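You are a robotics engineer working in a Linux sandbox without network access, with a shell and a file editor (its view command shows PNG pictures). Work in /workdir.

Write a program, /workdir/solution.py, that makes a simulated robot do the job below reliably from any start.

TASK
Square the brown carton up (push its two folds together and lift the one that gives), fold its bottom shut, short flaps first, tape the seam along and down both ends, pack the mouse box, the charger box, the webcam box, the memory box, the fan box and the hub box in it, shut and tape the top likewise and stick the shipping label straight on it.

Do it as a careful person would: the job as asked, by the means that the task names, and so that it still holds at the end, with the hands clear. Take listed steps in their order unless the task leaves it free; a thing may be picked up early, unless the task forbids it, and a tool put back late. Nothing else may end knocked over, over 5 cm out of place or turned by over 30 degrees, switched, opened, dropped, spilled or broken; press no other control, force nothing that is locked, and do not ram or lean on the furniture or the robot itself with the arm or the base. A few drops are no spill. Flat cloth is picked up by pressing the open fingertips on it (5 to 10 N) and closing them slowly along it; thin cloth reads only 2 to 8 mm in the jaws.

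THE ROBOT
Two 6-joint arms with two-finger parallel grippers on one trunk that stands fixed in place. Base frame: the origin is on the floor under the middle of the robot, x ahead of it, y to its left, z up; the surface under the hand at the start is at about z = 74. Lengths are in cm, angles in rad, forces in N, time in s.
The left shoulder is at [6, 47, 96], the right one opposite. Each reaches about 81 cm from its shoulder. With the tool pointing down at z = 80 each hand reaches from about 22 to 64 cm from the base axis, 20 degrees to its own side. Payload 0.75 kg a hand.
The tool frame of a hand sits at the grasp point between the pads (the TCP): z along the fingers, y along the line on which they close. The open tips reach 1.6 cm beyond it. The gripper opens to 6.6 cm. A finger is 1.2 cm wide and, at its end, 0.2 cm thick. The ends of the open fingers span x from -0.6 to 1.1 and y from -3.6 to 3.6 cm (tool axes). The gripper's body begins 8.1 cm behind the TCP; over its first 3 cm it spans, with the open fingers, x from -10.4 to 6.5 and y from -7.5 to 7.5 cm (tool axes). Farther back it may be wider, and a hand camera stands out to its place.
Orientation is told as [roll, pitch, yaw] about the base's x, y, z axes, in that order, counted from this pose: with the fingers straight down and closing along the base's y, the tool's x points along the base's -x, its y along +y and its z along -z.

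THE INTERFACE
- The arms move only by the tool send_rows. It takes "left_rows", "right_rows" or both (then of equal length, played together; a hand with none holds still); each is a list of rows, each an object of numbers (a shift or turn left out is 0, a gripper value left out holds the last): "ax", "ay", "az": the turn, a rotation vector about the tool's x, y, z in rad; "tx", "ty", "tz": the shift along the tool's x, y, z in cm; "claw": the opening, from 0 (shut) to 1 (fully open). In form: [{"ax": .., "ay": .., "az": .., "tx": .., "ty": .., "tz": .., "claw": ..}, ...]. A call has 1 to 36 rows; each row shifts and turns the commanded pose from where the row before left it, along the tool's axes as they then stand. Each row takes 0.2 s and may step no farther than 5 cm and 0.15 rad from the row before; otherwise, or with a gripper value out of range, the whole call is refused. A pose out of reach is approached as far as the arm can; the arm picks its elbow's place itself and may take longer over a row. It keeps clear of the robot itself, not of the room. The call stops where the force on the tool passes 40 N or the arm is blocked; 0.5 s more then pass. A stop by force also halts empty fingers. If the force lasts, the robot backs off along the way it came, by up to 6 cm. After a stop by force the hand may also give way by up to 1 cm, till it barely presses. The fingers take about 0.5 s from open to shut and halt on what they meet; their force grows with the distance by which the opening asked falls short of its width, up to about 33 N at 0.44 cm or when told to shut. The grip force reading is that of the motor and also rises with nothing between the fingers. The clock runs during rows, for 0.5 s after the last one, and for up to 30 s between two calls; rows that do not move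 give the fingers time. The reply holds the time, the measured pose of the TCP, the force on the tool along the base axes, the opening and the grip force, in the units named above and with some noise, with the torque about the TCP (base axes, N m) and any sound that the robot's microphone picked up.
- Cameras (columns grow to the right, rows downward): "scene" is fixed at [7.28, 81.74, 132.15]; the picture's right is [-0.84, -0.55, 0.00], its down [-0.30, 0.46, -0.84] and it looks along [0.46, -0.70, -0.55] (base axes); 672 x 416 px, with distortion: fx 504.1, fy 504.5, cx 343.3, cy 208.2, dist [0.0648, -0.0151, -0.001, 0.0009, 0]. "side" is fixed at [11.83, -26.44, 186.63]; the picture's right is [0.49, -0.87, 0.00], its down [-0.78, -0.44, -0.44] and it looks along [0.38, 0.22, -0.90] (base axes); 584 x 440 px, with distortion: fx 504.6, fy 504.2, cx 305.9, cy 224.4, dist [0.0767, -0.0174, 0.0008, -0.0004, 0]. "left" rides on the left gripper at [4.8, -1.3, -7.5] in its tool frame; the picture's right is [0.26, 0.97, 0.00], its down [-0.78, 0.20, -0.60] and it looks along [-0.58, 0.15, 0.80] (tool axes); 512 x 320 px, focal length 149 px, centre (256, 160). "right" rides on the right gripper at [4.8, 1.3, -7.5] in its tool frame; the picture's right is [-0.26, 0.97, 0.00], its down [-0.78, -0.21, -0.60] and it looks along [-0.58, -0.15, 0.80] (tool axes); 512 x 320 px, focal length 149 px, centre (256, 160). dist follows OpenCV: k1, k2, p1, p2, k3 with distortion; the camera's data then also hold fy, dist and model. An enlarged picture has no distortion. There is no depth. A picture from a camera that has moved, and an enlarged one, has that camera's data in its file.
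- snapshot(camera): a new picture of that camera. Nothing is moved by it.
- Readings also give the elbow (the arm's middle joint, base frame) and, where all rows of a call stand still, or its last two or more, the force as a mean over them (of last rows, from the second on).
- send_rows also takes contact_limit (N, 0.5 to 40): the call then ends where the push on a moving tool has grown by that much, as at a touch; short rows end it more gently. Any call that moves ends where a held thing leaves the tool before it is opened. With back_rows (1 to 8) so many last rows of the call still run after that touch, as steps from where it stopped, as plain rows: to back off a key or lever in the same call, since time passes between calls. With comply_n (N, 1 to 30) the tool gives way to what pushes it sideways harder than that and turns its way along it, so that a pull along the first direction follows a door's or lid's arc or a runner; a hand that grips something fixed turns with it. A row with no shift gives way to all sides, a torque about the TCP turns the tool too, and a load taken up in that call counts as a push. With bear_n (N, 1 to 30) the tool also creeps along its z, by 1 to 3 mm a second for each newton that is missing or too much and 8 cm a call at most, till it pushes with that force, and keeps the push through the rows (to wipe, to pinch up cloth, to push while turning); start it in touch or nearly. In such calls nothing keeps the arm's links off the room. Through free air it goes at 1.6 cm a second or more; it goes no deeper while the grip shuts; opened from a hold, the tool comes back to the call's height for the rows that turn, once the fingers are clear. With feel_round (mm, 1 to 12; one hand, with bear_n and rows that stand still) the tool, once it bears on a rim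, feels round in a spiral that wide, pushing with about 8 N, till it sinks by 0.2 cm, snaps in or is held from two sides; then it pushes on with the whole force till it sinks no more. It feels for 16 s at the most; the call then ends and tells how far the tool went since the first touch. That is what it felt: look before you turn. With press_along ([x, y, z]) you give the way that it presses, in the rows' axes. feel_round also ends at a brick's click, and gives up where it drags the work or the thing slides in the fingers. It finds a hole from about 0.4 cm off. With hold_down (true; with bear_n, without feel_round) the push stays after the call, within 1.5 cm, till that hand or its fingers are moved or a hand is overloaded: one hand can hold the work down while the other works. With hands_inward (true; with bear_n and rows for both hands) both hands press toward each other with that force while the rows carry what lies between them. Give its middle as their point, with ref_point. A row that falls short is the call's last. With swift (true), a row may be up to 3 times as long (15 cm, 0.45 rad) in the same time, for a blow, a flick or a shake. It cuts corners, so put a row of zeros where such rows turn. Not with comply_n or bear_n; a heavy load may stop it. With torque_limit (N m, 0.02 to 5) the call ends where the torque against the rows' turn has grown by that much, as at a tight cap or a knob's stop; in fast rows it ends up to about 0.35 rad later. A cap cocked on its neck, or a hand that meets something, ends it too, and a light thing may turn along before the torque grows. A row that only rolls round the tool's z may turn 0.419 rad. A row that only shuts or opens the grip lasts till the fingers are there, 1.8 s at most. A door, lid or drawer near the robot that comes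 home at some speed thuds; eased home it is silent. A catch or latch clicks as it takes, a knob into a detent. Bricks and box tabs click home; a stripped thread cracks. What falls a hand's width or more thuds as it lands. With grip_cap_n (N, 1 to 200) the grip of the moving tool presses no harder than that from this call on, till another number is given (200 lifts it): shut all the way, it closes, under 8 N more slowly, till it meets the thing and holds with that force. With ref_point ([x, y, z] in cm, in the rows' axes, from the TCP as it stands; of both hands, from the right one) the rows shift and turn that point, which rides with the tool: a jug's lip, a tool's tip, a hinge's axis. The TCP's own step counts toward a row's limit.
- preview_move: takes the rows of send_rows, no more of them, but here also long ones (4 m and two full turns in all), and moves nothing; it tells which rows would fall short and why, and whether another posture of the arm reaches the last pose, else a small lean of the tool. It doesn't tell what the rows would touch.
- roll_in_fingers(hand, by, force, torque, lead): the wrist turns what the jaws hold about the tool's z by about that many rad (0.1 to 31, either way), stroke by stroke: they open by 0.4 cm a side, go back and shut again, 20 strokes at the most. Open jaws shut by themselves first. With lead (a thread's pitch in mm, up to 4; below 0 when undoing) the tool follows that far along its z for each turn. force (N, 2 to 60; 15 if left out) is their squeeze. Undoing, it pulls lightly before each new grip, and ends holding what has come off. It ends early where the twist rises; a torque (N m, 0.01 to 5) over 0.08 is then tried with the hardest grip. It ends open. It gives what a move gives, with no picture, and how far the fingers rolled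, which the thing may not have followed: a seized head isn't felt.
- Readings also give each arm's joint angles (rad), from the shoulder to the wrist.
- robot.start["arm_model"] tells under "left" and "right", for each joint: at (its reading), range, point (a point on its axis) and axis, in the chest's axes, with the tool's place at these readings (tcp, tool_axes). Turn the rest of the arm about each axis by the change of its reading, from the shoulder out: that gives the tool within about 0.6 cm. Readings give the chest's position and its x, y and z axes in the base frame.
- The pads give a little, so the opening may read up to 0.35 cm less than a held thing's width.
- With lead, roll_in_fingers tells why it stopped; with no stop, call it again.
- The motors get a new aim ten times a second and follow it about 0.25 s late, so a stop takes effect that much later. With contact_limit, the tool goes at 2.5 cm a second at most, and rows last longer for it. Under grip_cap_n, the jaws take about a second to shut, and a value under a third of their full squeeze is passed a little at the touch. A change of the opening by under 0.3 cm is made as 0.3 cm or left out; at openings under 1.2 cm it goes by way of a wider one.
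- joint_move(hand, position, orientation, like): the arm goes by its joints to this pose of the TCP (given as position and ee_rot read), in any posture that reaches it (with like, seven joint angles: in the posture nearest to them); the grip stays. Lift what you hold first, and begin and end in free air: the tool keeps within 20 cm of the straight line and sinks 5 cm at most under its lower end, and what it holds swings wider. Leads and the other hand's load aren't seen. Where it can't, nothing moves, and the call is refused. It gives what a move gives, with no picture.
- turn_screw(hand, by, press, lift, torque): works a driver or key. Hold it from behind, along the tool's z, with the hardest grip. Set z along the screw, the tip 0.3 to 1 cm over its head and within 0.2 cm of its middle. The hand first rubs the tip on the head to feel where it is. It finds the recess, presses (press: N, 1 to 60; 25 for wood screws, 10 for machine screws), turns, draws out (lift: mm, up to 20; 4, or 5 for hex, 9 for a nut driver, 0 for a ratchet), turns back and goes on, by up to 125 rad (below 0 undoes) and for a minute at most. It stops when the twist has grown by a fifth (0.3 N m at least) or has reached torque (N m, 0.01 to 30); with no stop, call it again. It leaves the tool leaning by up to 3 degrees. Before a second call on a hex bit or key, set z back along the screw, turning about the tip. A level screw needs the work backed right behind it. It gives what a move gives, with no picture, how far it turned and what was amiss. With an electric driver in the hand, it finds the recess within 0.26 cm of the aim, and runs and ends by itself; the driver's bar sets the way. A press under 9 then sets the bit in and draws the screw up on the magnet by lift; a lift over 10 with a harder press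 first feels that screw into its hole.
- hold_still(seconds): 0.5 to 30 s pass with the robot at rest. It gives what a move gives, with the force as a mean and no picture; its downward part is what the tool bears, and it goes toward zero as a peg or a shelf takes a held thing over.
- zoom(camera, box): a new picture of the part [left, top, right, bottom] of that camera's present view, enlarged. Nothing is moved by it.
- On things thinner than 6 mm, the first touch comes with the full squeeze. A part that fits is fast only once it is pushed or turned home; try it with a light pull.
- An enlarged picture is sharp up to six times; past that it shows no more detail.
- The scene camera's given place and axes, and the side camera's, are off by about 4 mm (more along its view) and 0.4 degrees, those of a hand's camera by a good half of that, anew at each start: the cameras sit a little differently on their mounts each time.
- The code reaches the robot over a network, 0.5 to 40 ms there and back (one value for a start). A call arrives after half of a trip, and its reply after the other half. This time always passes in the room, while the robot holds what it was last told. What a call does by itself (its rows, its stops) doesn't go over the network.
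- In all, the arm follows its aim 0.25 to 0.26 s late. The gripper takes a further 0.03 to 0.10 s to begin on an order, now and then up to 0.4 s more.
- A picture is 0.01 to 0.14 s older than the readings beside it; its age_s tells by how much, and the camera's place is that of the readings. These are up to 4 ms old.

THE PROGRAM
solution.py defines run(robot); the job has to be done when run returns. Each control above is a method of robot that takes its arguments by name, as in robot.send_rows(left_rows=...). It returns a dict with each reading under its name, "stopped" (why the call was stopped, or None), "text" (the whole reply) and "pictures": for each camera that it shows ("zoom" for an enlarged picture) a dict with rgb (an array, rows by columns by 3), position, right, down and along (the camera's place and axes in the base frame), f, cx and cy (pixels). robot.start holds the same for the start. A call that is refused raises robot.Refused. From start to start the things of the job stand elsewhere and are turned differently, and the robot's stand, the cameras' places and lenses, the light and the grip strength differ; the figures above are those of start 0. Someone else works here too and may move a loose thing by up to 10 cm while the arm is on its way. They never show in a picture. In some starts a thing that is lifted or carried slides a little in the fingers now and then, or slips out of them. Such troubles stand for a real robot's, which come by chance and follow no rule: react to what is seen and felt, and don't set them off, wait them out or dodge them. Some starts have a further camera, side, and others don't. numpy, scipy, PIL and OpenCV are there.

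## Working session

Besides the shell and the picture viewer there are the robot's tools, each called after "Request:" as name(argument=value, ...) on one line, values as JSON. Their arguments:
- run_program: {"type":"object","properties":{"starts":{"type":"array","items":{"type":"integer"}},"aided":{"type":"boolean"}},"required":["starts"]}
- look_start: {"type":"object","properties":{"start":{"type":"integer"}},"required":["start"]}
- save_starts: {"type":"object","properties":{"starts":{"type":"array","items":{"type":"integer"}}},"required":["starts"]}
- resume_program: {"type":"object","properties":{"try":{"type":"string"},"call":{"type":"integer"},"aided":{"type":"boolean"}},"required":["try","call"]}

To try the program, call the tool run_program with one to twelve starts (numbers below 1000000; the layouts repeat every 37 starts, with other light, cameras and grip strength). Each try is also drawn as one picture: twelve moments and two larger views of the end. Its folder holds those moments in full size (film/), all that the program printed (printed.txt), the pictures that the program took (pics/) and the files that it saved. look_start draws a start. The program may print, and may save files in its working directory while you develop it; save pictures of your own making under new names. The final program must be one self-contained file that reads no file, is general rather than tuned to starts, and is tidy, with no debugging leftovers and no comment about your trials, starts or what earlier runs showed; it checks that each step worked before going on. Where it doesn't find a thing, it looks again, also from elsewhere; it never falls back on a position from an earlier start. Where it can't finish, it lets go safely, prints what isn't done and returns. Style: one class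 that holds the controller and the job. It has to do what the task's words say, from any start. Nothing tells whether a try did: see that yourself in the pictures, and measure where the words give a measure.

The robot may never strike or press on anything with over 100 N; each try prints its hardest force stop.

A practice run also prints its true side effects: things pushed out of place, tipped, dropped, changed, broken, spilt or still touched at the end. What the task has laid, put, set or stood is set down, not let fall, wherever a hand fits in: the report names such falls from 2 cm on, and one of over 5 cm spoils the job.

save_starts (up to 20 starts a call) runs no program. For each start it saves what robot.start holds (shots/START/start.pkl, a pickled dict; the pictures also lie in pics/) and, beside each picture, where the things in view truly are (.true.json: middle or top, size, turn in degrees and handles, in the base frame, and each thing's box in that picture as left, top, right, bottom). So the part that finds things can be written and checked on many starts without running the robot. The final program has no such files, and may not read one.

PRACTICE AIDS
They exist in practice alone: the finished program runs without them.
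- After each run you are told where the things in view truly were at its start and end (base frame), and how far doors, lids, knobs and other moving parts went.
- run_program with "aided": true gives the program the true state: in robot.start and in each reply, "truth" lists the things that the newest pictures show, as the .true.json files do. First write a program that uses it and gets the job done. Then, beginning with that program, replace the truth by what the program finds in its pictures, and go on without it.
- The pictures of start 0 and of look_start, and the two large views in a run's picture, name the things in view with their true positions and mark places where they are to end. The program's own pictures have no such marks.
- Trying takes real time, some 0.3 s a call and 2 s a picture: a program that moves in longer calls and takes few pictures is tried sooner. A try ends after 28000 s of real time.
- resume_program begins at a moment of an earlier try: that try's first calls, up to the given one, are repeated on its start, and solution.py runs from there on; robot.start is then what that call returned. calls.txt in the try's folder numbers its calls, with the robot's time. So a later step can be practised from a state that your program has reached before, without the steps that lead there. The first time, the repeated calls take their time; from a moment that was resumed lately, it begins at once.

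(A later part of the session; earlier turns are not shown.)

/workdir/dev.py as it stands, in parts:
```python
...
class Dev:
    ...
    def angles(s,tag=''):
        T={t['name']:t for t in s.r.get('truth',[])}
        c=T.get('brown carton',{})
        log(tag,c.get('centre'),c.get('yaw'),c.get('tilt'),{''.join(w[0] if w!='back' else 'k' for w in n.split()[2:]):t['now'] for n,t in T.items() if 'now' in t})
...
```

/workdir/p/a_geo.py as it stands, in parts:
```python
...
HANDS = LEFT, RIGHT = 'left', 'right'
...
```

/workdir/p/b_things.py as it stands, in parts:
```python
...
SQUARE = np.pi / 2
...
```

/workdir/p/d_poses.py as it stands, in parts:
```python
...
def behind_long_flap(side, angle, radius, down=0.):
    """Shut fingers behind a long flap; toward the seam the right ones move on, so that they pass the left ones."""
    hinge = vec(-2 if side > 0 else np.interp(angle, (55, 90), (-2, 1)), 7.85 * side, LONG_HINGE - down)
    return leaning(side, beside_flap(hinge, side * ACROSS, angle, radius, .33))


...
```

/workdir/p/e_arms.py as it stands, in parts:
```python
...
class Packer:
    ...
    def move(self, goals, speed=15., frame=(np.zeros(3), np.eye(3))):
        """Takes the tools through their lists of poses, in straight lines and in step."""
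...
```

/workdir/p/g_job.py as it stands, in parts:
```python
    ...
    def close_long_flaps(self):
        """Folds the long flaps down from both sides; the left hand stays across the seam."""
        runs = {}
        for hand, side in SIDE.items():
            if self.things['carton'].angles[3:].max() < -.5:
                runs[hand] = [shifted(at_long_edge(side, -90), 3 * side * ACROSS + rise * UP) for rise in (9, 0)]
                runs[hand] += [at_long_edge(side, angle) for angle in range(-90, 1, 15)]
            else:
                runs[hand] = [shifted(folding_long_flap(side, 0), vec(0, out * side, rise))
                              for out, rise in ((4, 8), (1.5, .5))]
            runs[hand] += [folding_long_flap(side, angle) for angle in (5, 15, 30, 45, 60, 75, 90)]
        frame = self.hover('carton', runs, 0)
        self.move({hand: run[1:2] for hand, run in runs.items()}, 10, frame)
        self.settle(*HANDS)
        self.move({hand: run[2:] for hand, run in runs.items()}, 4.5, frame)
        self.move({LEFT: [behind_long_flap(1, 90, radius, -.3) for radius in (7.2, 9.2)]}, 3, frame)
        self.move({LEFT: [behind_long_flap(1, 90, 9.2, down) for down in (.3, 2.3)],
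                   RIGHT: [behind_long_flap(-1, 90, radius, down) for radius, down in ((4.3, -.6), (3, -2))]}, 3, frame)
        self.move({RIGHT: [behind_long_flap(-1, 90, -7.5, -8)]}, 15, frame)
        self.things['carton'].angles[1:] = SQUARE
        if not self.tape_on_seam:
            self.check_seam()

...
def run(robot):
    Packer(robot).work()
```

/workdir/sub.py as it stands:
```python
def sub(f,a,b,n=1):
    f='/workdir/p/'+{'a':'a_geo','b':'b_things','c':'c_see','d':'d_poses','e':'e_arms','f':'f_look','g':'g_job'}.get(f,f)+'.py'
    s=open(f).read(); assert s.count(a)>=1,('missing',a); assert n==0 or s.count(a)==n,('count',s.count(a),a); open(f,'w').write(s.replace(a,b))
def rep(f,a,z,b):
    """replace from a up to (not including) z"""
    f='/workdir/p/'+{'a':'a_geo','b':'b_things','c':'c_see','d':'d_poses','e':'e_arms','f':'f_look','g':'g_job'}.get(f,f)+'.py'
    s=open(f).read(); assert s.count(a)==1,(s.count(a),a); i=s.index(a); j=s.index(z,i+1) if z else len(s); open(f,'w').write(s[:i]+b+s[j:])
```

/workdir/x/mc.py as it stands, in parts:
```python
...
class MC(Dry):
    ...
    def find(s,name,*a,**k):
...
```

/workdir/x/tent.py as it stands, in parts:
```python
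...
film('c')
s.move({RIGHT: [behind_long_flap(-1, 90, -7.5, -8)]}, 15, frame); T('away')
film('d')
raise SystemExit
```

View /workdir/v/m.png

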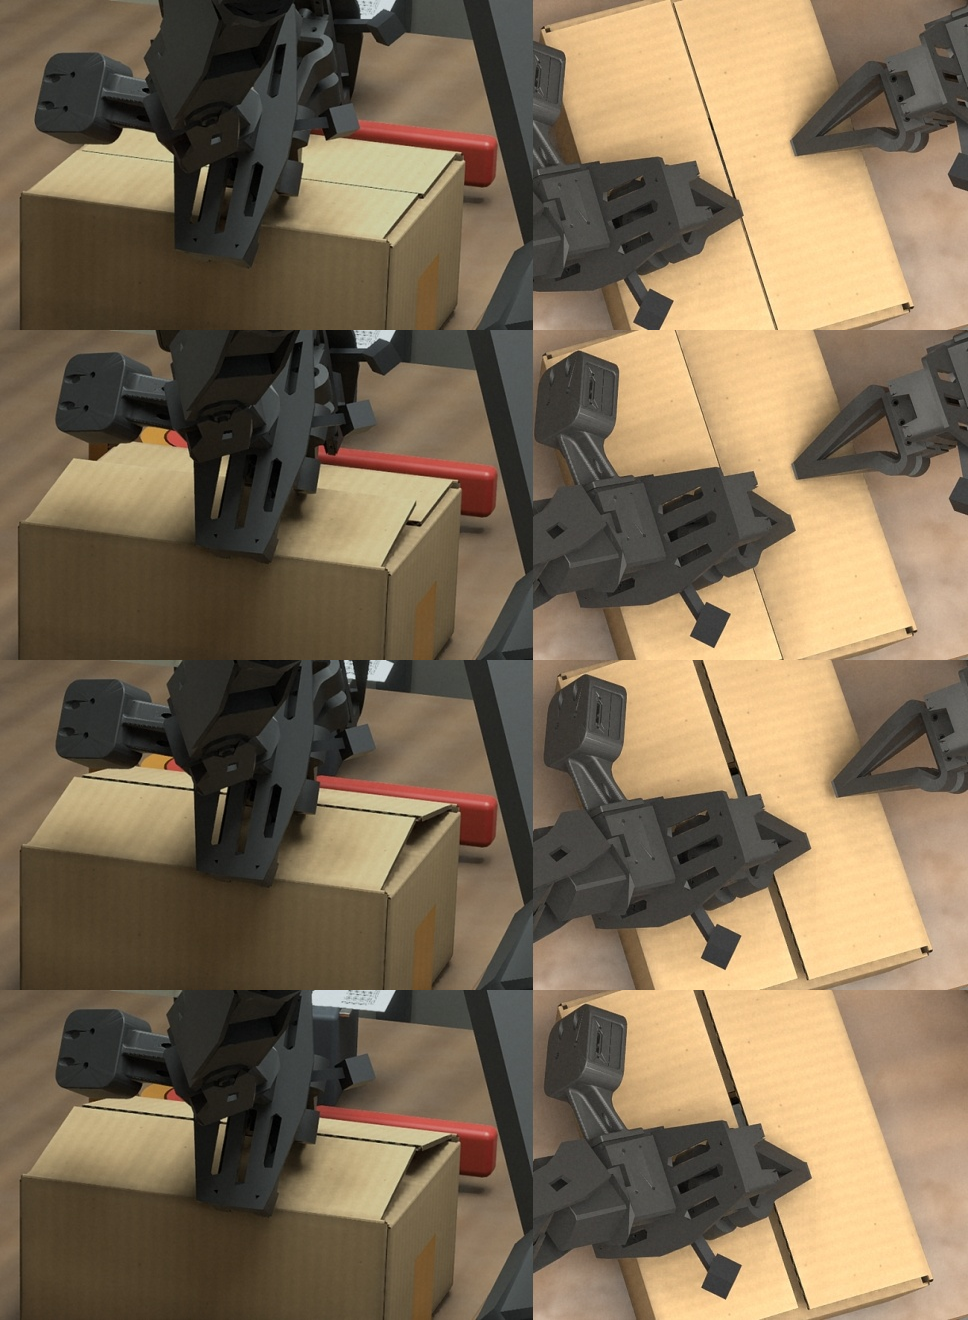

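```bash
cd /workdir && cat p/f_look.py | sed -n 1,260p; cat /tmp/dry.txt | tail
```

```text
    # ------------------------------------------------------------ looking

    def picture(self, camera, box):
        joints = self.joints(camera) if camera in HANDS else None
        hidden = np.vstack([PLATFORM] + [grown(self.arm_solids(hand), .3) for hand in HANDS])
        view = view_of(camera, self.robot.zoom(camera=camera, box=box)['pictures']['zoom'], joints, hidden)
        view.pose = camera_pose(view, self.error[camera])
        view.wood = wood_in(view, grown(self.solids(), 1), self.wood[camera])
        return view

    def look(self, point, radius, hands=(), fixed=True):
        """Enlarged pictures of what is round the point, from these hands and from the fixed cameras."""
        views = []
        for camera, picture in self.cameras.items():
            if camera in hands or fixed and camera not in HANDS:
                eye, axes = compose(self.at(camera), self.mount[camera]) if camera in HANDS else self.mount[camera]
                local, size = (point - eye) @ axes, vec(*picture['rgb'].shape[1::-1])
                scale = picture['f'] / max(local[2], 1)
                middle, half = local[:2] * scale + (picture['cx'], picture['cy']), radius * scale * vec(1.3, 1)
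                low, high = np.clip([middle - half, middle + half], 0, size)
                if local[2] > 1 and (high - low).min() > 12:
                    views.append(self.picture(camera, np.r_[low, high].astype(int).tolist()))
        return views

    def look_around(self):
        """Pictures of the whole table, from the fixed cameras and from many postures of the free hands."""
        free = [hand for hand in HANDS if not self.arm[hand].held]
        self.park(*free)
        views = [view for point in ((48, 38, 76), (62, 3, 82), (48, -36, 76)) for view in self.look(vec(*point), 24)]
        for hand in free:
            for joints in CALIBRATION_POSTURES * MIRROR[hand]:
                if gap_between(hand_points(self.tool(hand, joints), FULL_OPENING), self.solids()) > 4:
                    self.travel(hand, joints)
                    self.wait(.5)
                    views.append(self.picture(hand, [76, 0, 436, 225]))
            self.park(hand)
        return views

    def peer(self, hand, eyes, point, radius):
        """Pictures of the point from the first of these places that the hand's camera can reach, if there is one."""
        obstacles = self.obstacles(hand)
        for eye, roll in itertools.product(eyes, np.radians((0, 30, -30, 60, -60, 90, -90, 120, -120, 150, -150, 180))):
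            axes = axes_from(point - eye, np.cross(point - eye, UP)) @ turn(UP * roll) @ turn(-.35 * AHEAD)
            pose = compose((eye, axes), inverse(self.mount[hand]))
            joints = backward(hand, pose, self.error[hand], margin=.1)
            if joints is not None and gap_between(hand_points(pose, FULL_OPENING), obstacles) > 2:
                self.travel(hand, joints, FULL_OPENING)
                return self.look(point, radius, [hand], fixed=False)
        return []

    def spot(self, name, item, views, half=None, loose=(), slack=0.):
        """The thing as the views show it, near its place or in a field round that; None if they do not."""
        axes = np.abs(item.pose[1].T)
        freedom = np.r_[axes @ ON_TABLE[:3], axes @ ON_TABLE[3:], [.1 * (i in loose) for i in range(len(item.angles))]]
        match = best_match(item, views, self.solids(name), np.maximum(freedom, .2) if upset(item) else freedom, half)
        if not match:
            return None
        needed = .8 if name == 'carton' else 1.12 if upset(item) else .85 if apart(match.pose, item.pose) < 2 else .97
        return match if match.rating + slack > needed else None

    def spot_fallen(self, name, views, half):
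        """The thing however it has come to lie: on the table, or on or in the carton."""
        carton = solids_of(self.things['carton'])

        def supported(match):
            on_table = corners(solids_of(match))[..., 2].min() < TABLE + .5
            return on_table == (gap_between(at_height(match.pose[0], TABLE + .4)[None], carton) > .5)

        matches = filter(None, (self.spot(name, guess, views, half) for guess in falls(self.things[name])))
        return max(filter(supported, matches), key=lambda match: match.rating - .06 * upset(match), default=None)

    def find(self, name, hands=(), loose=()):
        """Looks where a thing is expected, then round about, then from many places."""
        item = self.things[name]
        ends = corners(solids_of(item)).reshape(-1, 3)
        middle, radius = ends.mean(0), norm(np.ptp(ends, axis=0)) * .45 + 3
        match = (self.spot(name, item, self.look(middle, radius, hands), None, loose)
                 or self.spot(name, item, self.look(middle, radius + 12, hands), (13, 13), loose))
        if not match and name in BOXES:
            match = self.spot_fallen(name, self.look_around(), (35, 60))
        elif not match:
            match = self.spot(name, item, self.look_around(), (35, 60), loose)
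        if not match:
            raise RuntimeError(f'the {name} is not to be seen')
        self.things[name] = thing(match.kind, match.pose[0], 0, match.angles, match.pose[1])
        if upset(match):
            raise RuntimeError(f'the {name} box does not lie flat')
        for hand, arm in self.arm.items():
            if arm.held == name:
                self.hold(hand, name, arm.load)
        return self.things[name]

    def find_fallen(self, name, hand):
        """Looks for a thing that has slipped out of the hand."""
        self.things[name] = falls(self.things[name])[0]
        views = self.look(self.things[name].pose[0], 20, [hand], fixed=False)
        self.park(hand)
        match = self.spot_fallen(name, views + self.look(self.things[name].pose[0], 20), (14, 14))
        if match:
            self.things[name] = thing(name, match.pose[0], axes=match.pose[1])

    def hover(self, name, runs, opening=None):
        """Brings the hands to the first of their poses at a thing, and makes sure that it is there."""
        for _ in range(4):
            before = self.things[name].pose
            for hand, poses in runs.items():
                self.approach(hand, poses, before, opening)
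            after = self.find(name, list(runs)).pose
            if apart(before, after) < 2:
                return after
        raise RuntimeError(f'the {name} does not stay in place')

    def close_in(self, hand, name, grasp, opening, height):
        """Brings the open fingers close above their place on a thing, and makes sure that it is still there."""
        for _ in range(3):
            frame = self.hover(name, {hand: [shifted(grasp, (height + 4) * UP), grasp]}, opening)
            self.move({hand: [shifted(grasp, height * UP)]}, 10, frame)
            self.settle(hand)
            if apart(frame, self.find(name, [hand]).pose) < .6:
                return frame
        raise RuntimeError(f'the {name} does not stay in place')

    def gauge(self, hand, freedom):
        """Looks how the held thing sits in the fingers, between which it may have slid or pivoted."""
        arm = self.arm[hand]
        item, others = self.things[arm.held], self.solids(arm.held)
        radius = norm(np.ptp(corners(solids_of(item)).reshape(-1, 3), axis=0)) / 2 + 3
        views = self.look(item.pose[0], radius, [hand])
        images = [evidence(view, item, others) for view in views]

        def pivoted(angle):
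            place, axes = compose(self.at(hand), compose((0 * UP, turn(ACROSS * angle)), arm.grasp))
            match = fit(thing(item.kind, place, axes=axes), views, others, freedom, (2., 1., .5))
            colour = search(match, views, images, 0, [0])[1]
            match.rating = match.quality + colour / 2 - (0 if angle == 0 else .14 if colour > .35 else 9)
            return match

        match = max(map(pivoted, .09 * np.arange(-5, 6)), key=lambda match: match.rating)
        if match.quality > .5:
            item.pose = match.pose
            self.hold(hand, arm.held, arm.load)

    def learn_table(self, views, solids):
        """Learns the colour that the wood has in each camera, and where it gives way to the white table on the left."""
        for camera in self.cameras:
            colours = [table_colours(view, solids) for view in views if view.camera == camera]
            self.wood[camera] = np.median(np.vstack([255 * WOOD] + colours), 0)
        for view in views:
            view.wood = wood_in(view, solids, self.wood[view.camera])
        images = [balanced(view)[1] for view in views]
        for strip in grid(vec(50, 58, TABLE), 18, 16, 1):
            self.wood_end = strip[0, 1]
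            saturation = np.concatenate([sample(image, project(view, strip)[None])[0][in_sight(view, strip, solids)]
                                         for view, image in zip(views, images)])
            if np.sum(saturation < .16) > .7 * len(saturation):
                break

    def survey(self):
        """Calibrates arms and cameras against each other, and finds the things."""
        for hand in HANDS:
            self.sync(hand)
        self.things = {}
        views = self.look_around()
        rays = matched_rays(views)
        if adjust(views, self.error, rays, (.08, .04, .02, .01, .005, .003)) < 100:
            raise RuntimeError('the cameras share too little to be calibrated')

        def locate(name, guess, half):
            match = self.spot(name, guess, views, half, slack=.2)
            if not match:
                raise RuntimeError(f'the {name} is not to be seen')
            self.things[name] = match

        flat = thing('lying', (40, 8, TABLE), -SQUARE, (np.radians(88), 0, 0, 0, 0))
        self.learn_table(views, grown(solids_of(flat), 4))
        locate('carton', flat, (22, 25))
        self.learn_table(views, grown(self.solids(), 1))
        locate('gun', thing('gun', (44, -32, TABLE + REST_HEIGHT['gun'])), (20, 28))
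        locate('feeder', thing('feeder', (52, -46, TABLE + REST_HEIGHT['feeder'])), (26, 24))
        for name in 'mouse', 'webcam', 'memory', 'fan', 'charger', 'hub':
            guess = thing(name, (52, self.wood_end / 2 - 14, TABLE + BOXES[name][2] / 2))
            locate(name, guess, (24, self.wood_end / 2 + 10))
        for _ in range(2):
            adjust(views, self.error, rays, (.003, .002), list(self.things.values()))
            for name, item in self.things.items():
                self.things[name] = fit(item, views, self.solids(name), np.r_[ON_TABLE, 0 * item.angles], (.6, .4))
        self.things = {name: thing(item.kind, item.pose[0], 0, item.angles, item.pose[1])
                       for name, item in self.things.items()}
        self.lay_out_work()

15 ok y0 10  lower_box/l/fan:0.5@1488 set_box_down/l/fan:0.5@1475
19 ok y0 21  break_open/l/webcam:0.0@1657
27 ok y0 15  break_open/l/mouse:0.4@1660
28 ok y0 17  bend_past_square/l/plat:0.5@1680
29 ok y0 15  lay_label/l/arm:0.2@2111
36 ok y0 9  peel_label/r/gun:-0.2@2091
```

```bash
cd /workdir && cat > /tmp/e.py <<'E'
from sub import *
sub('g',"""        self.move({hand: run[2:] for hand, run in runs.items()}, 4.5, frame)
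        self.move({LEFT: [behind_long_flap(1, 90, radius, -.3)""","""        self.move({hand: run[2:] for hand, run in runs.items()}, 4.5, frame)
        self.things['carton'].angles[1:] = SQUARE
        frame = self.find('carton', HANDS).pose
        self.move({LEFT: [behind_long_flap(1, 90, radius, -.3)""")
sub('g',"""15, frame)
        self.things['carton'].angles[1:] = SQUARE
        if not self.tape_on_seam:""","""15, frame)
        if not self.tape_on_seam:""")
E
PYTHONPATH=. python3 /tmp/e.py; ./build run=118_start333 from=16 to=17 v=0
```

```text
resume 118_start333 call 788
```

Request:
resume_program(try="118_start333", call=788, aided=true)

```text
start 333: the program ran to its end; ended at 1222 s after 114 calls; force stops 0; side effects: none; picture: runs/121_start333/film.png
truly, at the start (base frame, cm): brown carton middle [39.1, 2.4, 74.2], turned -73.0 degrees; mouse box middle [54.9, 21.6, 75.9], turned -101.0 degrees; brown carton inside top [34.8, 1.1, 82.3], turned -73.0 degrees; charger box middle [32.4, 23.2, 75.7], turned 78.0 degrees; webcam box middle [65.2, -10.1, 76.3], turned -109.0 degrees; memory box middle [42.1, 21.8, 75.0], turned -161.0 degrees; fan box middle [36.3, 41.8, 75.2], turned 177.0 degrees; hub box middle [66.7, 40.3, 75.2], turned -7.0 degrees; shipping label middle [47.0, -50.6, 81.5], turned -83.0 degrees; brown carton front bottom flap middle [30.4, -0.2, 74.2], turned to 0.0 degrees (shut 90.0, open 0.0); brown carton back bottom flap middle [35.1, -15.5, 75.1], turned to 0.0 degrees (shut 90.0, open 0.0); brown carton left bottom flap middle [29.9, 2.8, 74.8], turned to 0.0 degrees (shut 90.0, open 0.0); brown carton back wall middle [43.8, -12.8, 75.1], turned to 178.0 degrees (shut 90.0, open 0.0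); brown carton left wall middle [38.2, 5.3, 74.8], turned to 2.0 degrees (shut 90.0, open 0.0); brown carton front top flap middle [47.8, 5.1, 74.2], turned to 0.0 degrees (shut 90.0, open 0.0); brown carton left top flap middle [46.6, 7.9, 74.8], turned to 0.0 degrees (shut 90.0, open 0.0)
truly, at the end (base frame, cm): brown carton middle [37.1, -11.8, 79.2], turned 178.0 degrees; mouse box middle [37.3, -6.8, 76.2], turned -2.0 degrees; brown carton inside top [37.4, -3.7, 74.8], turned 178.0 degrees; charger box middle [37.7, -6.2, 79.8], turned 178.0 degrees; webcam box middle [38.2, 1.5, 77.0], turned 86.0 degrees; fan box middle [44.0, -7.9, 75.9], turned 179.0 degrees; shipping label middle [47.0, -50.6, 81.5], turned -83.0 degrees; label feeder middle [49.6, -50.3, 77.7], turned -83.0 degrees; red tape gun middle [44.1, -31.0, 76.9], turned -1.0 degrees
truly, parts that move: brown carton front bottom flap turns from 90 (shut) to 0 (open) degrees: 0 at the start, 0 to 90 on the way, 90 at the end; brown carton back bottom flap turns from 90 (shut) to 0 (open) degrees: 0 at the start, 0 to 90 on the way, 90 at the end; brown carton left bottom flap turns from 90 (shut) to 0 (open) degrees: 0 at the start, 0 to 89.7 on the way, 89.7 at the end; brown carton back wall turns from 90 (shut) to 0 (open) degrees: 178 at the start, 89 to 178 on the way, 89 at the end; brown carton left wall turns from 90 (shut) to 0 (open) degrees: 2 at the start, 2 to 91 on the way, 91 at the end; brown carton front top flap turns from 90 (shut) to 0 (open) degrees: 0 at the start, -91.3 to 90.3 on the way, 90.2 at the end; brown carton left top flap turns from 90 (shut) to 0 (open) degrees: 0 at the start, 0 to 90.2 on the way, 90 at the end; brown carton back top flap turns from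 90 (shut) to 0 (open) degrees: -89.2 at the start, -89.2 to 90.3 on the way, 90.3 at the end
```

```bash
cd /workdir && cut -c1-250 runs/121_start333/log.txt | head -8; cat /tmp/dry.txt
```

```text
STEP 16 shut and tape the top  call 788 t 0 real 0
   794 spot carton crate [37.13 -5.9  79.2 ] yaw -0.2 [  0.  88.  88. -90. -91.] q0.90 c0.63 moved 0.0 | err [-0.    0.15  0.  ] -0.2 bab=90 bat=-89 baw=89 frb=90 frt=-91 leb=90 let=88 lew=91 rib=90 rit=88 riw=91 | hover:1271 close_long_flaps:1782 ta
   804 spot carton crate [37.56 -3.88 79.2 ] yaw -0.4 [ 0. 90. 90. 90. 90.] q0.92 c0.64 moved 2.1 | err [0.01 0.07 0.  ] -0.4 bab=90 bat=90 baw=89 frb=90 frt=86 let=90 lew=91 rib=90 rit=90 riw=91 | close_long_flaps:1787 tape_seam:2046
   810 spot carton crate [37.6  -3.93 79.2 ] yaw 0.2 [ 1. 90. 90. 90. 90.] q0.95 c0.61 moved 0.1 | err [-0.01  0.02  0.  ] 0.2 bab=90 bat=88 baw=89 frb=90 frt=90 leb=90 let=90 lew=91 rib=90 rit=90 riw=91 | check_seam:1797 close_long_flaps:1793 tape_s
   815 spot gun gun [ 44.16 -30.58  76.9 ] yaw 0.4 q0.95 c0.64 moved 0.0 | err [0.06 0.22 0.  ] 0.4 tilt 0 | hover:1271 close_in:1279 grip_gun:1914
   821 spot gun gun [ 44.14 -30.58  76.9 ] yaw 0.4 q0.97 c0.67 moved 0.0 | err [0.04 0.22 0.  ] 0.4 tilt 0 | close_in:1282 grip_gun:1914 take_gun:1943
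   828 gauge gun slid [0.08 0.2  0.07] [-0.3  0.1  0.1] w 2.16 | err [-0.03  0.03 -0.05] -1.0 tilt 91 | gauge_gun:1959 tape_seam:2049
   830 spot carton crate [37.69 -4.06 79.2 ] yaw 0.3 [ 1. 90. 90. 90. 90.] q0.98 c0.58 moved 0.2 | err [-0.01  0.09  0.  ] 0.3 bab=90 bat=88 baw=89 frt=90 let=90 rib=90 rit=90 riw=91 | tape_seam:2050
15 ok y0 10  lower_box/l/fan:0.5@1488 set_box_down/l/fan:0.5@1475
19 ok y0 21  break_open/l/webcam:0.0@1657
27 ok y0 15  break_open/l/mouse:0.4@1660
28 ok y0 17  bend_past_square/l/plat:0.5@1680
29 ok y0 15  lay_label/l/arm:0.2@2111
36 ok y0 9  peel_label/r/gun:-0.2@2091
```

```bash
cd /workdir && cat > /tmp/e.py <<'E'
from sub import *
sub('g',"""        frame = self.find('carton', HANDS).pose
        self.move({LEFT: [behind_long_flap(1, 90, radius, -.3)""","""        frame = self.find('carton', HANDS).pose
        self.move({RIGHT: runs[RIGHT][-1:]}, 3, frame)
        self.move({LEFT: [behind_long_flap(1, 90, radius, -.3)""")
E
PYTHONPATH=. python3 /tmp/e.py; ./build v=0; cat p/e_arms.py
```

```text
# ---------------------------------------------------------------- the robot at work

TABLE_TOP = np.array([block((10, -90, 70), (110, 90, TABLE))])
BACKDROP = np.array([block((72, -90, TABLE), (110, 90, 130))])
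CARRYING_HEIGHT = 93.
RETRIES = 5


def finger_points(opening):
    return np.array([(x * (.6 + .29 * back), side * (opening / 2 + outer * (.25 + .27 * back)), TIP - back)
                     for back in (0, 1.2, 2.5, 4, 5.5, 7.1) for x in (-1, 0, 1) for side in (-1, 1)
                     for outer in (0, 1)])


BODY_POINTS = lattice(HAND_BODY, 3.8)


def hand_points(pose, opening):
    return pose[0] + np.vstack([finger_points(opening), BODY_POINTS]) @ pose[1].T


def gap_between(points, solids):
    return distances(points, solids).min(initial=99)


def steps_needed(start, end, speed):
    turned = norm(turn_of(end[1] @ start[1].T))
    return int(max(norm(end[0] - start[0]) / (.2 * speed), turned / min(.12, .012 * speed))) + 1


def straight(start, end, count):
    """Poses in even steps after the start, up to the end."""
    spin = turn_of(end[1] @ start[1].T)
    return [(start[0] + share * (end[0] - start[0]), turn(share * spin) @ start[1])
            for share in np.arange(1, count + 1) / count]


def filled(poses):
    return poses[:1] + [pose for start, end in zip(poses, poses[1:])
                        for pose in straight(start, end, steps_needed(start, end, 15))]


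def apart(first, second):
    """How far two poses differ; a tenth of a radian counts as a centimetre."""
    return max(norm(first[0] - second[0]), 10 * norm(turn_of(first[1] @ second[1].T)))


def lifted(pose, height):
    return at_height(pose[0], height), pose[1]


class Packer:
    """Keeps what is known of the arms, the cameras and the things, and does the job step by step."""

    def __init__(self, robot):
        self.robot, self.reading, self.cameras = robot, robot.start, robot.start['pictures']
        self.error = {camera: np.zeros(len(NO_ERROR) if camera in HANDS else 6) for camera in self.cameras}
        self.mount = {camera: view_of(camera, picture, None, None).told for camera, picture in self.cameras.items()}
        self.arm = {hand: SimpleNamespace(held=None, grasp=None, load=0., way=np.zeros(6)) for hand in HANDS}
        for hand in HANDS:
            self.mount[hand] = compose(inverse(forward(hand, self.joints(hand))[0]), self.mount[hand])
            self.take_over(hand)
        self.things, self.wood, self.tape_on_seam = {}, dict.fromkeys(self.cameras, 255 * WOOD), False
        self.wood_end = self.carton_home = self.gun_home = self.taken_from = self.handle_width = self.swing = None
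        self.flat_place = self.stand_place = self.tape_place = self.packing_place = None

    # ------------------------------------------------------------ moving

    def joints(self, hand):
        return np.delete(self.reading[hand + '_joint angles'], 2) * MIRROR[hand]

    def width(self, hand):
        return self.reading[hand + '_width']

    def tool(self, hand, joints):
        return forward(hand, joints, self.error[hand])[0]

    def at(self, hand):
        return self.tool(hand, self.joints(hand))

    def aim(self, hand):
        return self.tool(hand, self.arm[hand].wish)

    def lag(self, hand):
        """How far the tool is kept from its aim."""
        return self.at(hand)[0] - self.aim(hand)[0]

    def take_over(self, hand):
        """Goes on from where the arm is."""
        arm = self.arm[hand]
        arm.wish, arm.bias, arm.synced = self.joints(hand), np.zeros(6), False
        arm.command = forward(hand, arm.wish)[0]

    def heed(self, reading):
        """Takes in the reply to a move."""
        self.reading = reading
        for hand, arm in self.arm.items():
            if arm.held:
                self.things[arm.held].pose = compose(self.at(hand), arm.grasp)
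        if reading['stopped'] or 'out of reach' in reading['text']:
            for hand in HANDS:
                self.take_over(hand)
            raise RuntimeError(f"the arm stopped short ({reading['stopped'] or 'out of reach'})")

    def sync(self, hand):
        """In free air, brings the arm by its joints to the commanded pose that is kept here."""
        arm = self.arm[hand]
        (place, axes), arm.synced = arm.command, False
        with contextlib.suppress(self.robot.Refused):
            self.heed(self.robot.joint_move(hand=hand, position=place.tolist(),
                                            like=np.insert(arm.wish * MIRROR[hand], 2, 0).tolist(),
                                            orientation=Rotation.from_matrix(axes @ DOWNWARD).as_euler('xyz').tolist()))
            arm.synced = True

    def row(self, hand, joints):
        """The row that brings the arm to these joint angles, for all its sag and friction."""
        arm = self.arm[hand]
        sag, friction = sag_and_friction(hand, joints, arm.load)
        arm.way = np.clip(arm.way + 4 * (joints - arm.wish) / friction, -1, 1)
        arm.bias, arm.wish = arm.bias * np.exp(-1.5 * np.abs(joints - arm.wish).max()), joints
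        shift, axes = compose(inverse(arm.command), forward(hand, joints - sag + arm.way * friction + arm.bias)[0])
        spin = turn_of(axes)
        share = 1 / max(1, norm(shift) / 4.95, norm(spin) / .148)
        arm.command = compose(arm.command, (share * shift, turn(share * spin)))
        return dict(zip(('tx', 'ty', 'tz', 'ax', 'ay', 'az'), (share * np.r_[shift, spin]).tolist()))

    def play(self, paths, opening=None):
        """Sends the arms along equally long lists of joint angles."""
        for start in range(0, max(map(len, paths.values())), 36):
            rows = {hand + '_rows': [self.row(hand, joints) for joints in path[start:start + 36]]
                    for hand, path in paths.items()}
            for hand_rows in rows.values() if opening is not None else ():
                hand_rows[0]['claw'] = float(np.clip(opening / FULL_OPENING, 0, 1))
            self.heed(self.robot.send_rows(**rows))

    def wait(self, seconds):
        self.reading = self.robot.hold_still(seconds=seconds)

    def grip(self, hand, opening):
        self.play({hand: [self.arm[hand].wish] * 4}, opening)

    def hold(self, hand, name, load=0.):
        arm = self.arm[hand]
        arm.held, arm.grasp, arm.load = name, compose(inverse(self.at(hand)), self.things[name].pose), load

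    def release(self, hand, opening):
        self.arm[hand].held, self.arm[hand].load = None, 0.
        self.grip(hand, opening)

    def holding(self, hand, pose):
        """The tool pose that gives the held thing this pose."""
        return compose(pose, inverse(self.arm[hand].grasp))

    def settle(self, *hands, within=.2):
        """In free air, trims the command till the tools are at their aims."""
        for _ in range(3):
            astray = [hand for hand in hands if norm(self.lag(hand)) > within
                      or norm(turn_of(self.at(hand)[1].T @ self.aim(hand)[1])) > .015]
            if not astray:
                return
            for hand in astray:
                if norm(self.lag(hand)) > 1.5:
                    raise RuntimeError(f'the {hand} hand is held up')
                arm = self.arm[hand]
                miss = arm.wish - self.joints(hand)
                miss *= np.abs(miss) > .0012
                way = np.where(miss, np.sign(miss), arm.way)
                caution = .3 * (way - arm.way) * sag_and_friction(hand, arm.wish, arm.load)[1]
                arm.bias, arm.way = arm.bias + miss.clip(-.03, .03) - caution, way
            self.play({hand: [self.arm[hand].wish] * 2 for hand in astray})

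    def track(self, hand, poses, joints):
        """The joint angles for a run of close poses; None if the arm cannot follow it."""
        path = [joints]
        for pose in poses:
            path.append(backward(hand, pose, self.error[hand], path[-1]))
            if path[-1] is None or np.abs(path[-1] - path[-2]).max() > .9:
                return None
        return path[1:]

    def posture(self, hand, poses):
        """Joint angles at the first pose from which the arm can go through them all; None if there are none."""
        first = backward(hand, poses[0], self.error[hand], margin=-9)
        if first is None:
            return None
        flipped = np.r_[first[:3], wrap(first[3] + np.pi), -first[4], wrap(first[5] + np.pi)]
        run = filled(poses)
        paths = filter(None, (self.track(hand, run, joints) for joints in (first, flipped)))
        return max(paths, key=lambda path: min(.09, np.min([path - LOWEST, HIGHEST - path])), default=[None])[0]

    def wrist_bend(self, hand, poses):
        """The least bend of the wrist on the way through the poses; far below zero if the arm cannot go there."""
        joints = self.posture(hand, poses)
        return -9 if joints is None else np.abs(self.track(hand, filled(poses), joints))[:, 4].min()

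    def move(self, goals, speed=15., frame=(np.zeros(3), np.eye(3))):
        """Takes the tools through their lists of poses, in straight lines and in step."""
        runs = {hand: [self.aim(hand)] for hand in goals}
        for poses in zip(*goals.values()):
            ends = dict(zip(goals, (compose(frame, pose) for pose in poses)))
            count = max(steps_needed(runs[hand][-1], ends[hand], speed) for hand in goals)
            for hand in goals:
                runs[hand] += straight(runs[hand][-1], ends[hand], count)
        paths = {hand: self.track(hand, run[1:], self.arm[hand].wish) for hand, run in runs.items()}
        if None in paths.values():
            raise RuntimeError('a pose is out of reach')
        self.play(paths)

    def lower(self, hand, goal):
        """Whether the tool gets down to the goal; it goes in short steps, and no farther once it is held up."""
        for pose in straight(self.aim(hand), goal, int(norm(goal[0] - self.aim(hand)[0]) / 1.3) + 1):
            self.move({hand: [pose]}, 6)
            if self.lag(hand)[2] > 1.2:
                return False
        return True

    def solids(self, *without):
        return np.vstack([NOTHING] + [solids_of(item) for name, item in self.things.items() if name not in without])

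    def arm_solids(self, hand):
        return arm_solids(hand, self.joints(hand), self.error[hand], self.width(hand))

    def obstacles(self, hand):
        other = RIGHT if hand == LEFT else LEFT
        return np.vstack([TABLE_TOP, BACKDROP, PLATFORM, self.arm_solids(other), self.solids(self.arm[hand].held)])

    def joint_line(self, hand, start, end):
        """Joint angles in even steps that fit in rows."""
        count = int(np.abs(end - start).max() / .125) + 1
        while True:
            path = list(np.linspace(start, end, count + 1))
            poses = [self.tool(hand, joints) for joints in path]
            worst = max(max(norm(a[0] - b[0]) / 4.2, norm(turn_of(a[1].T @ b[1])) / .125)
                        for a, b in zip(poses, poses[1:]))
            if worst <= 1:
                return path[1:]
            count = int(count * worst) + 1

    def route(self, hand, goal):
        """Joint angles that lead to the goal, clear of all that is known."""
        arm, obstacles = self.arm[hand], self.obstacles(hand)
        carried = [lattice(placed(shape(self.things[arm.held].kind, ())[0], arm.grasp), 3)] if arm.held else []
        local = np.vstack([finger_points(self.width(hand)), BODY_POINTS] + carried)

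        def gaps(joints):
            (place, axes), elbow, wrist, _ = forward(hand, joints, self.error[hand])
            return np.minimum(distances(place + local @ axes.T, obstacles).min(1),
                              distances(np.linspace(elbow, wrist, 7), obstacles).min(1) - 5)

        def above(joints):
            pose = self.tool(hand, joints)
            inward = unit(at_height(SHOULDER[hand] - pose[0], 0))
            ways = 6 * UP, 14 * UP + 4 * inward, 24 * UP + 10 * inward, 8 * UP - 8 * pose[1][:, 2], 10 * UP - 3 * inward
            found = (backward(hand, shifted(pose, way), self.error[hand], joints) for way in ways)
            return [()] + [(tuple(joints),) for joints in found if joints is not None]

        @functools.lru_cache(None)
        def leg(start, end, margin):
            path = self.joint_line(hand, vec(*start), vec(*end))
            return path if all((gaps(joints) >= np.minimum(margin, least)).all() for joints in path) else None

        least = np.minimum(gaps(arm.wish), gaps(goal)) - .3
        middle, dice = (arm.wish + goal) / 2, np.random.default_rng(0)
        scattered = middle - vec(0, .4, 0, 0, 0, 0) + dice.normal(0, .4, (12, 6))
        vias = [PARK * MIRROR[hand], *scattered.clip(LOWEST + .1, HIGHEST - .1)]
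        routes = [(tuple(arm.wish), *out, *via, *back, tuple(goal)) for out, via, back in
                  itertools.product(above(arm.wish), [()] + [(tuple(via),) for via in vias], above(goal))]
        routes.sort(key=lambda stops: norm(np.diff(stops, axis=0) * (2, 2, 2, 1, 1, .5)).sum())
        for margin, stops in itertools.product((3, 1.3, .2), routes):
            if all(leg(*ends, margin) for ends in zip(stops, stops[1:])):
                return [joints for ends in zip(stops, stops[1:]) for joints in leg(*ends, margin)]
        raise RuntimeError('the arm finds no free way')

    def pass_straight_wrist(self, hand, path):
        """Rows steer the wrist badly while it is straight, so the arm goes by its joints there if it can."""
        before = copy.copy(self.arm[hand])
        for joints in path:
            self.row(hand, joints)
        self.sync(hand)
        if not self.arm[hand].synced:
            self.arm[hand] = before
            self.play({hand: path})
            if np.abs(self.joints(hand) - path[-1]).max() > .5:
                self.take_over(hand)
                raise RuntimeError('the arm does not get past its straight wrist')

    def travel(self, hand, goal, opening=None):
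        if np.abs(goal - self.arm[hand].wish).max() > 1e-3 or opening is not None:
            path = self.route(hand, goal) + [goal]
            for bent, part in itertools.groupby(path, lambda joints: joints is goal or abs(joints[4]) > .25):
                if bent:
                    self.play({hand: list(part)}, opening)
                else:
                    self.pass_straight_wrist(hand, list(part))
        if not self.arm[hand].synced:
            self.sync(hand)

    def approach(self, hand, poses, frame=(np.zeros(3), np.eye(3)), opening=None):
        """Travels to the first pose, in a posture from which the others can be followed."""
        goal = self.posture(hand, [compose(frame, pose) for pose in poses])
        if goal is None:
            raise RuntimeError('a pose is out of reach')
        self.travel(hand, goal, opening)

    def park(self, *hands):
        for hand in hands:
            self.travel(hand, PARK * MIRROR[hand])
```

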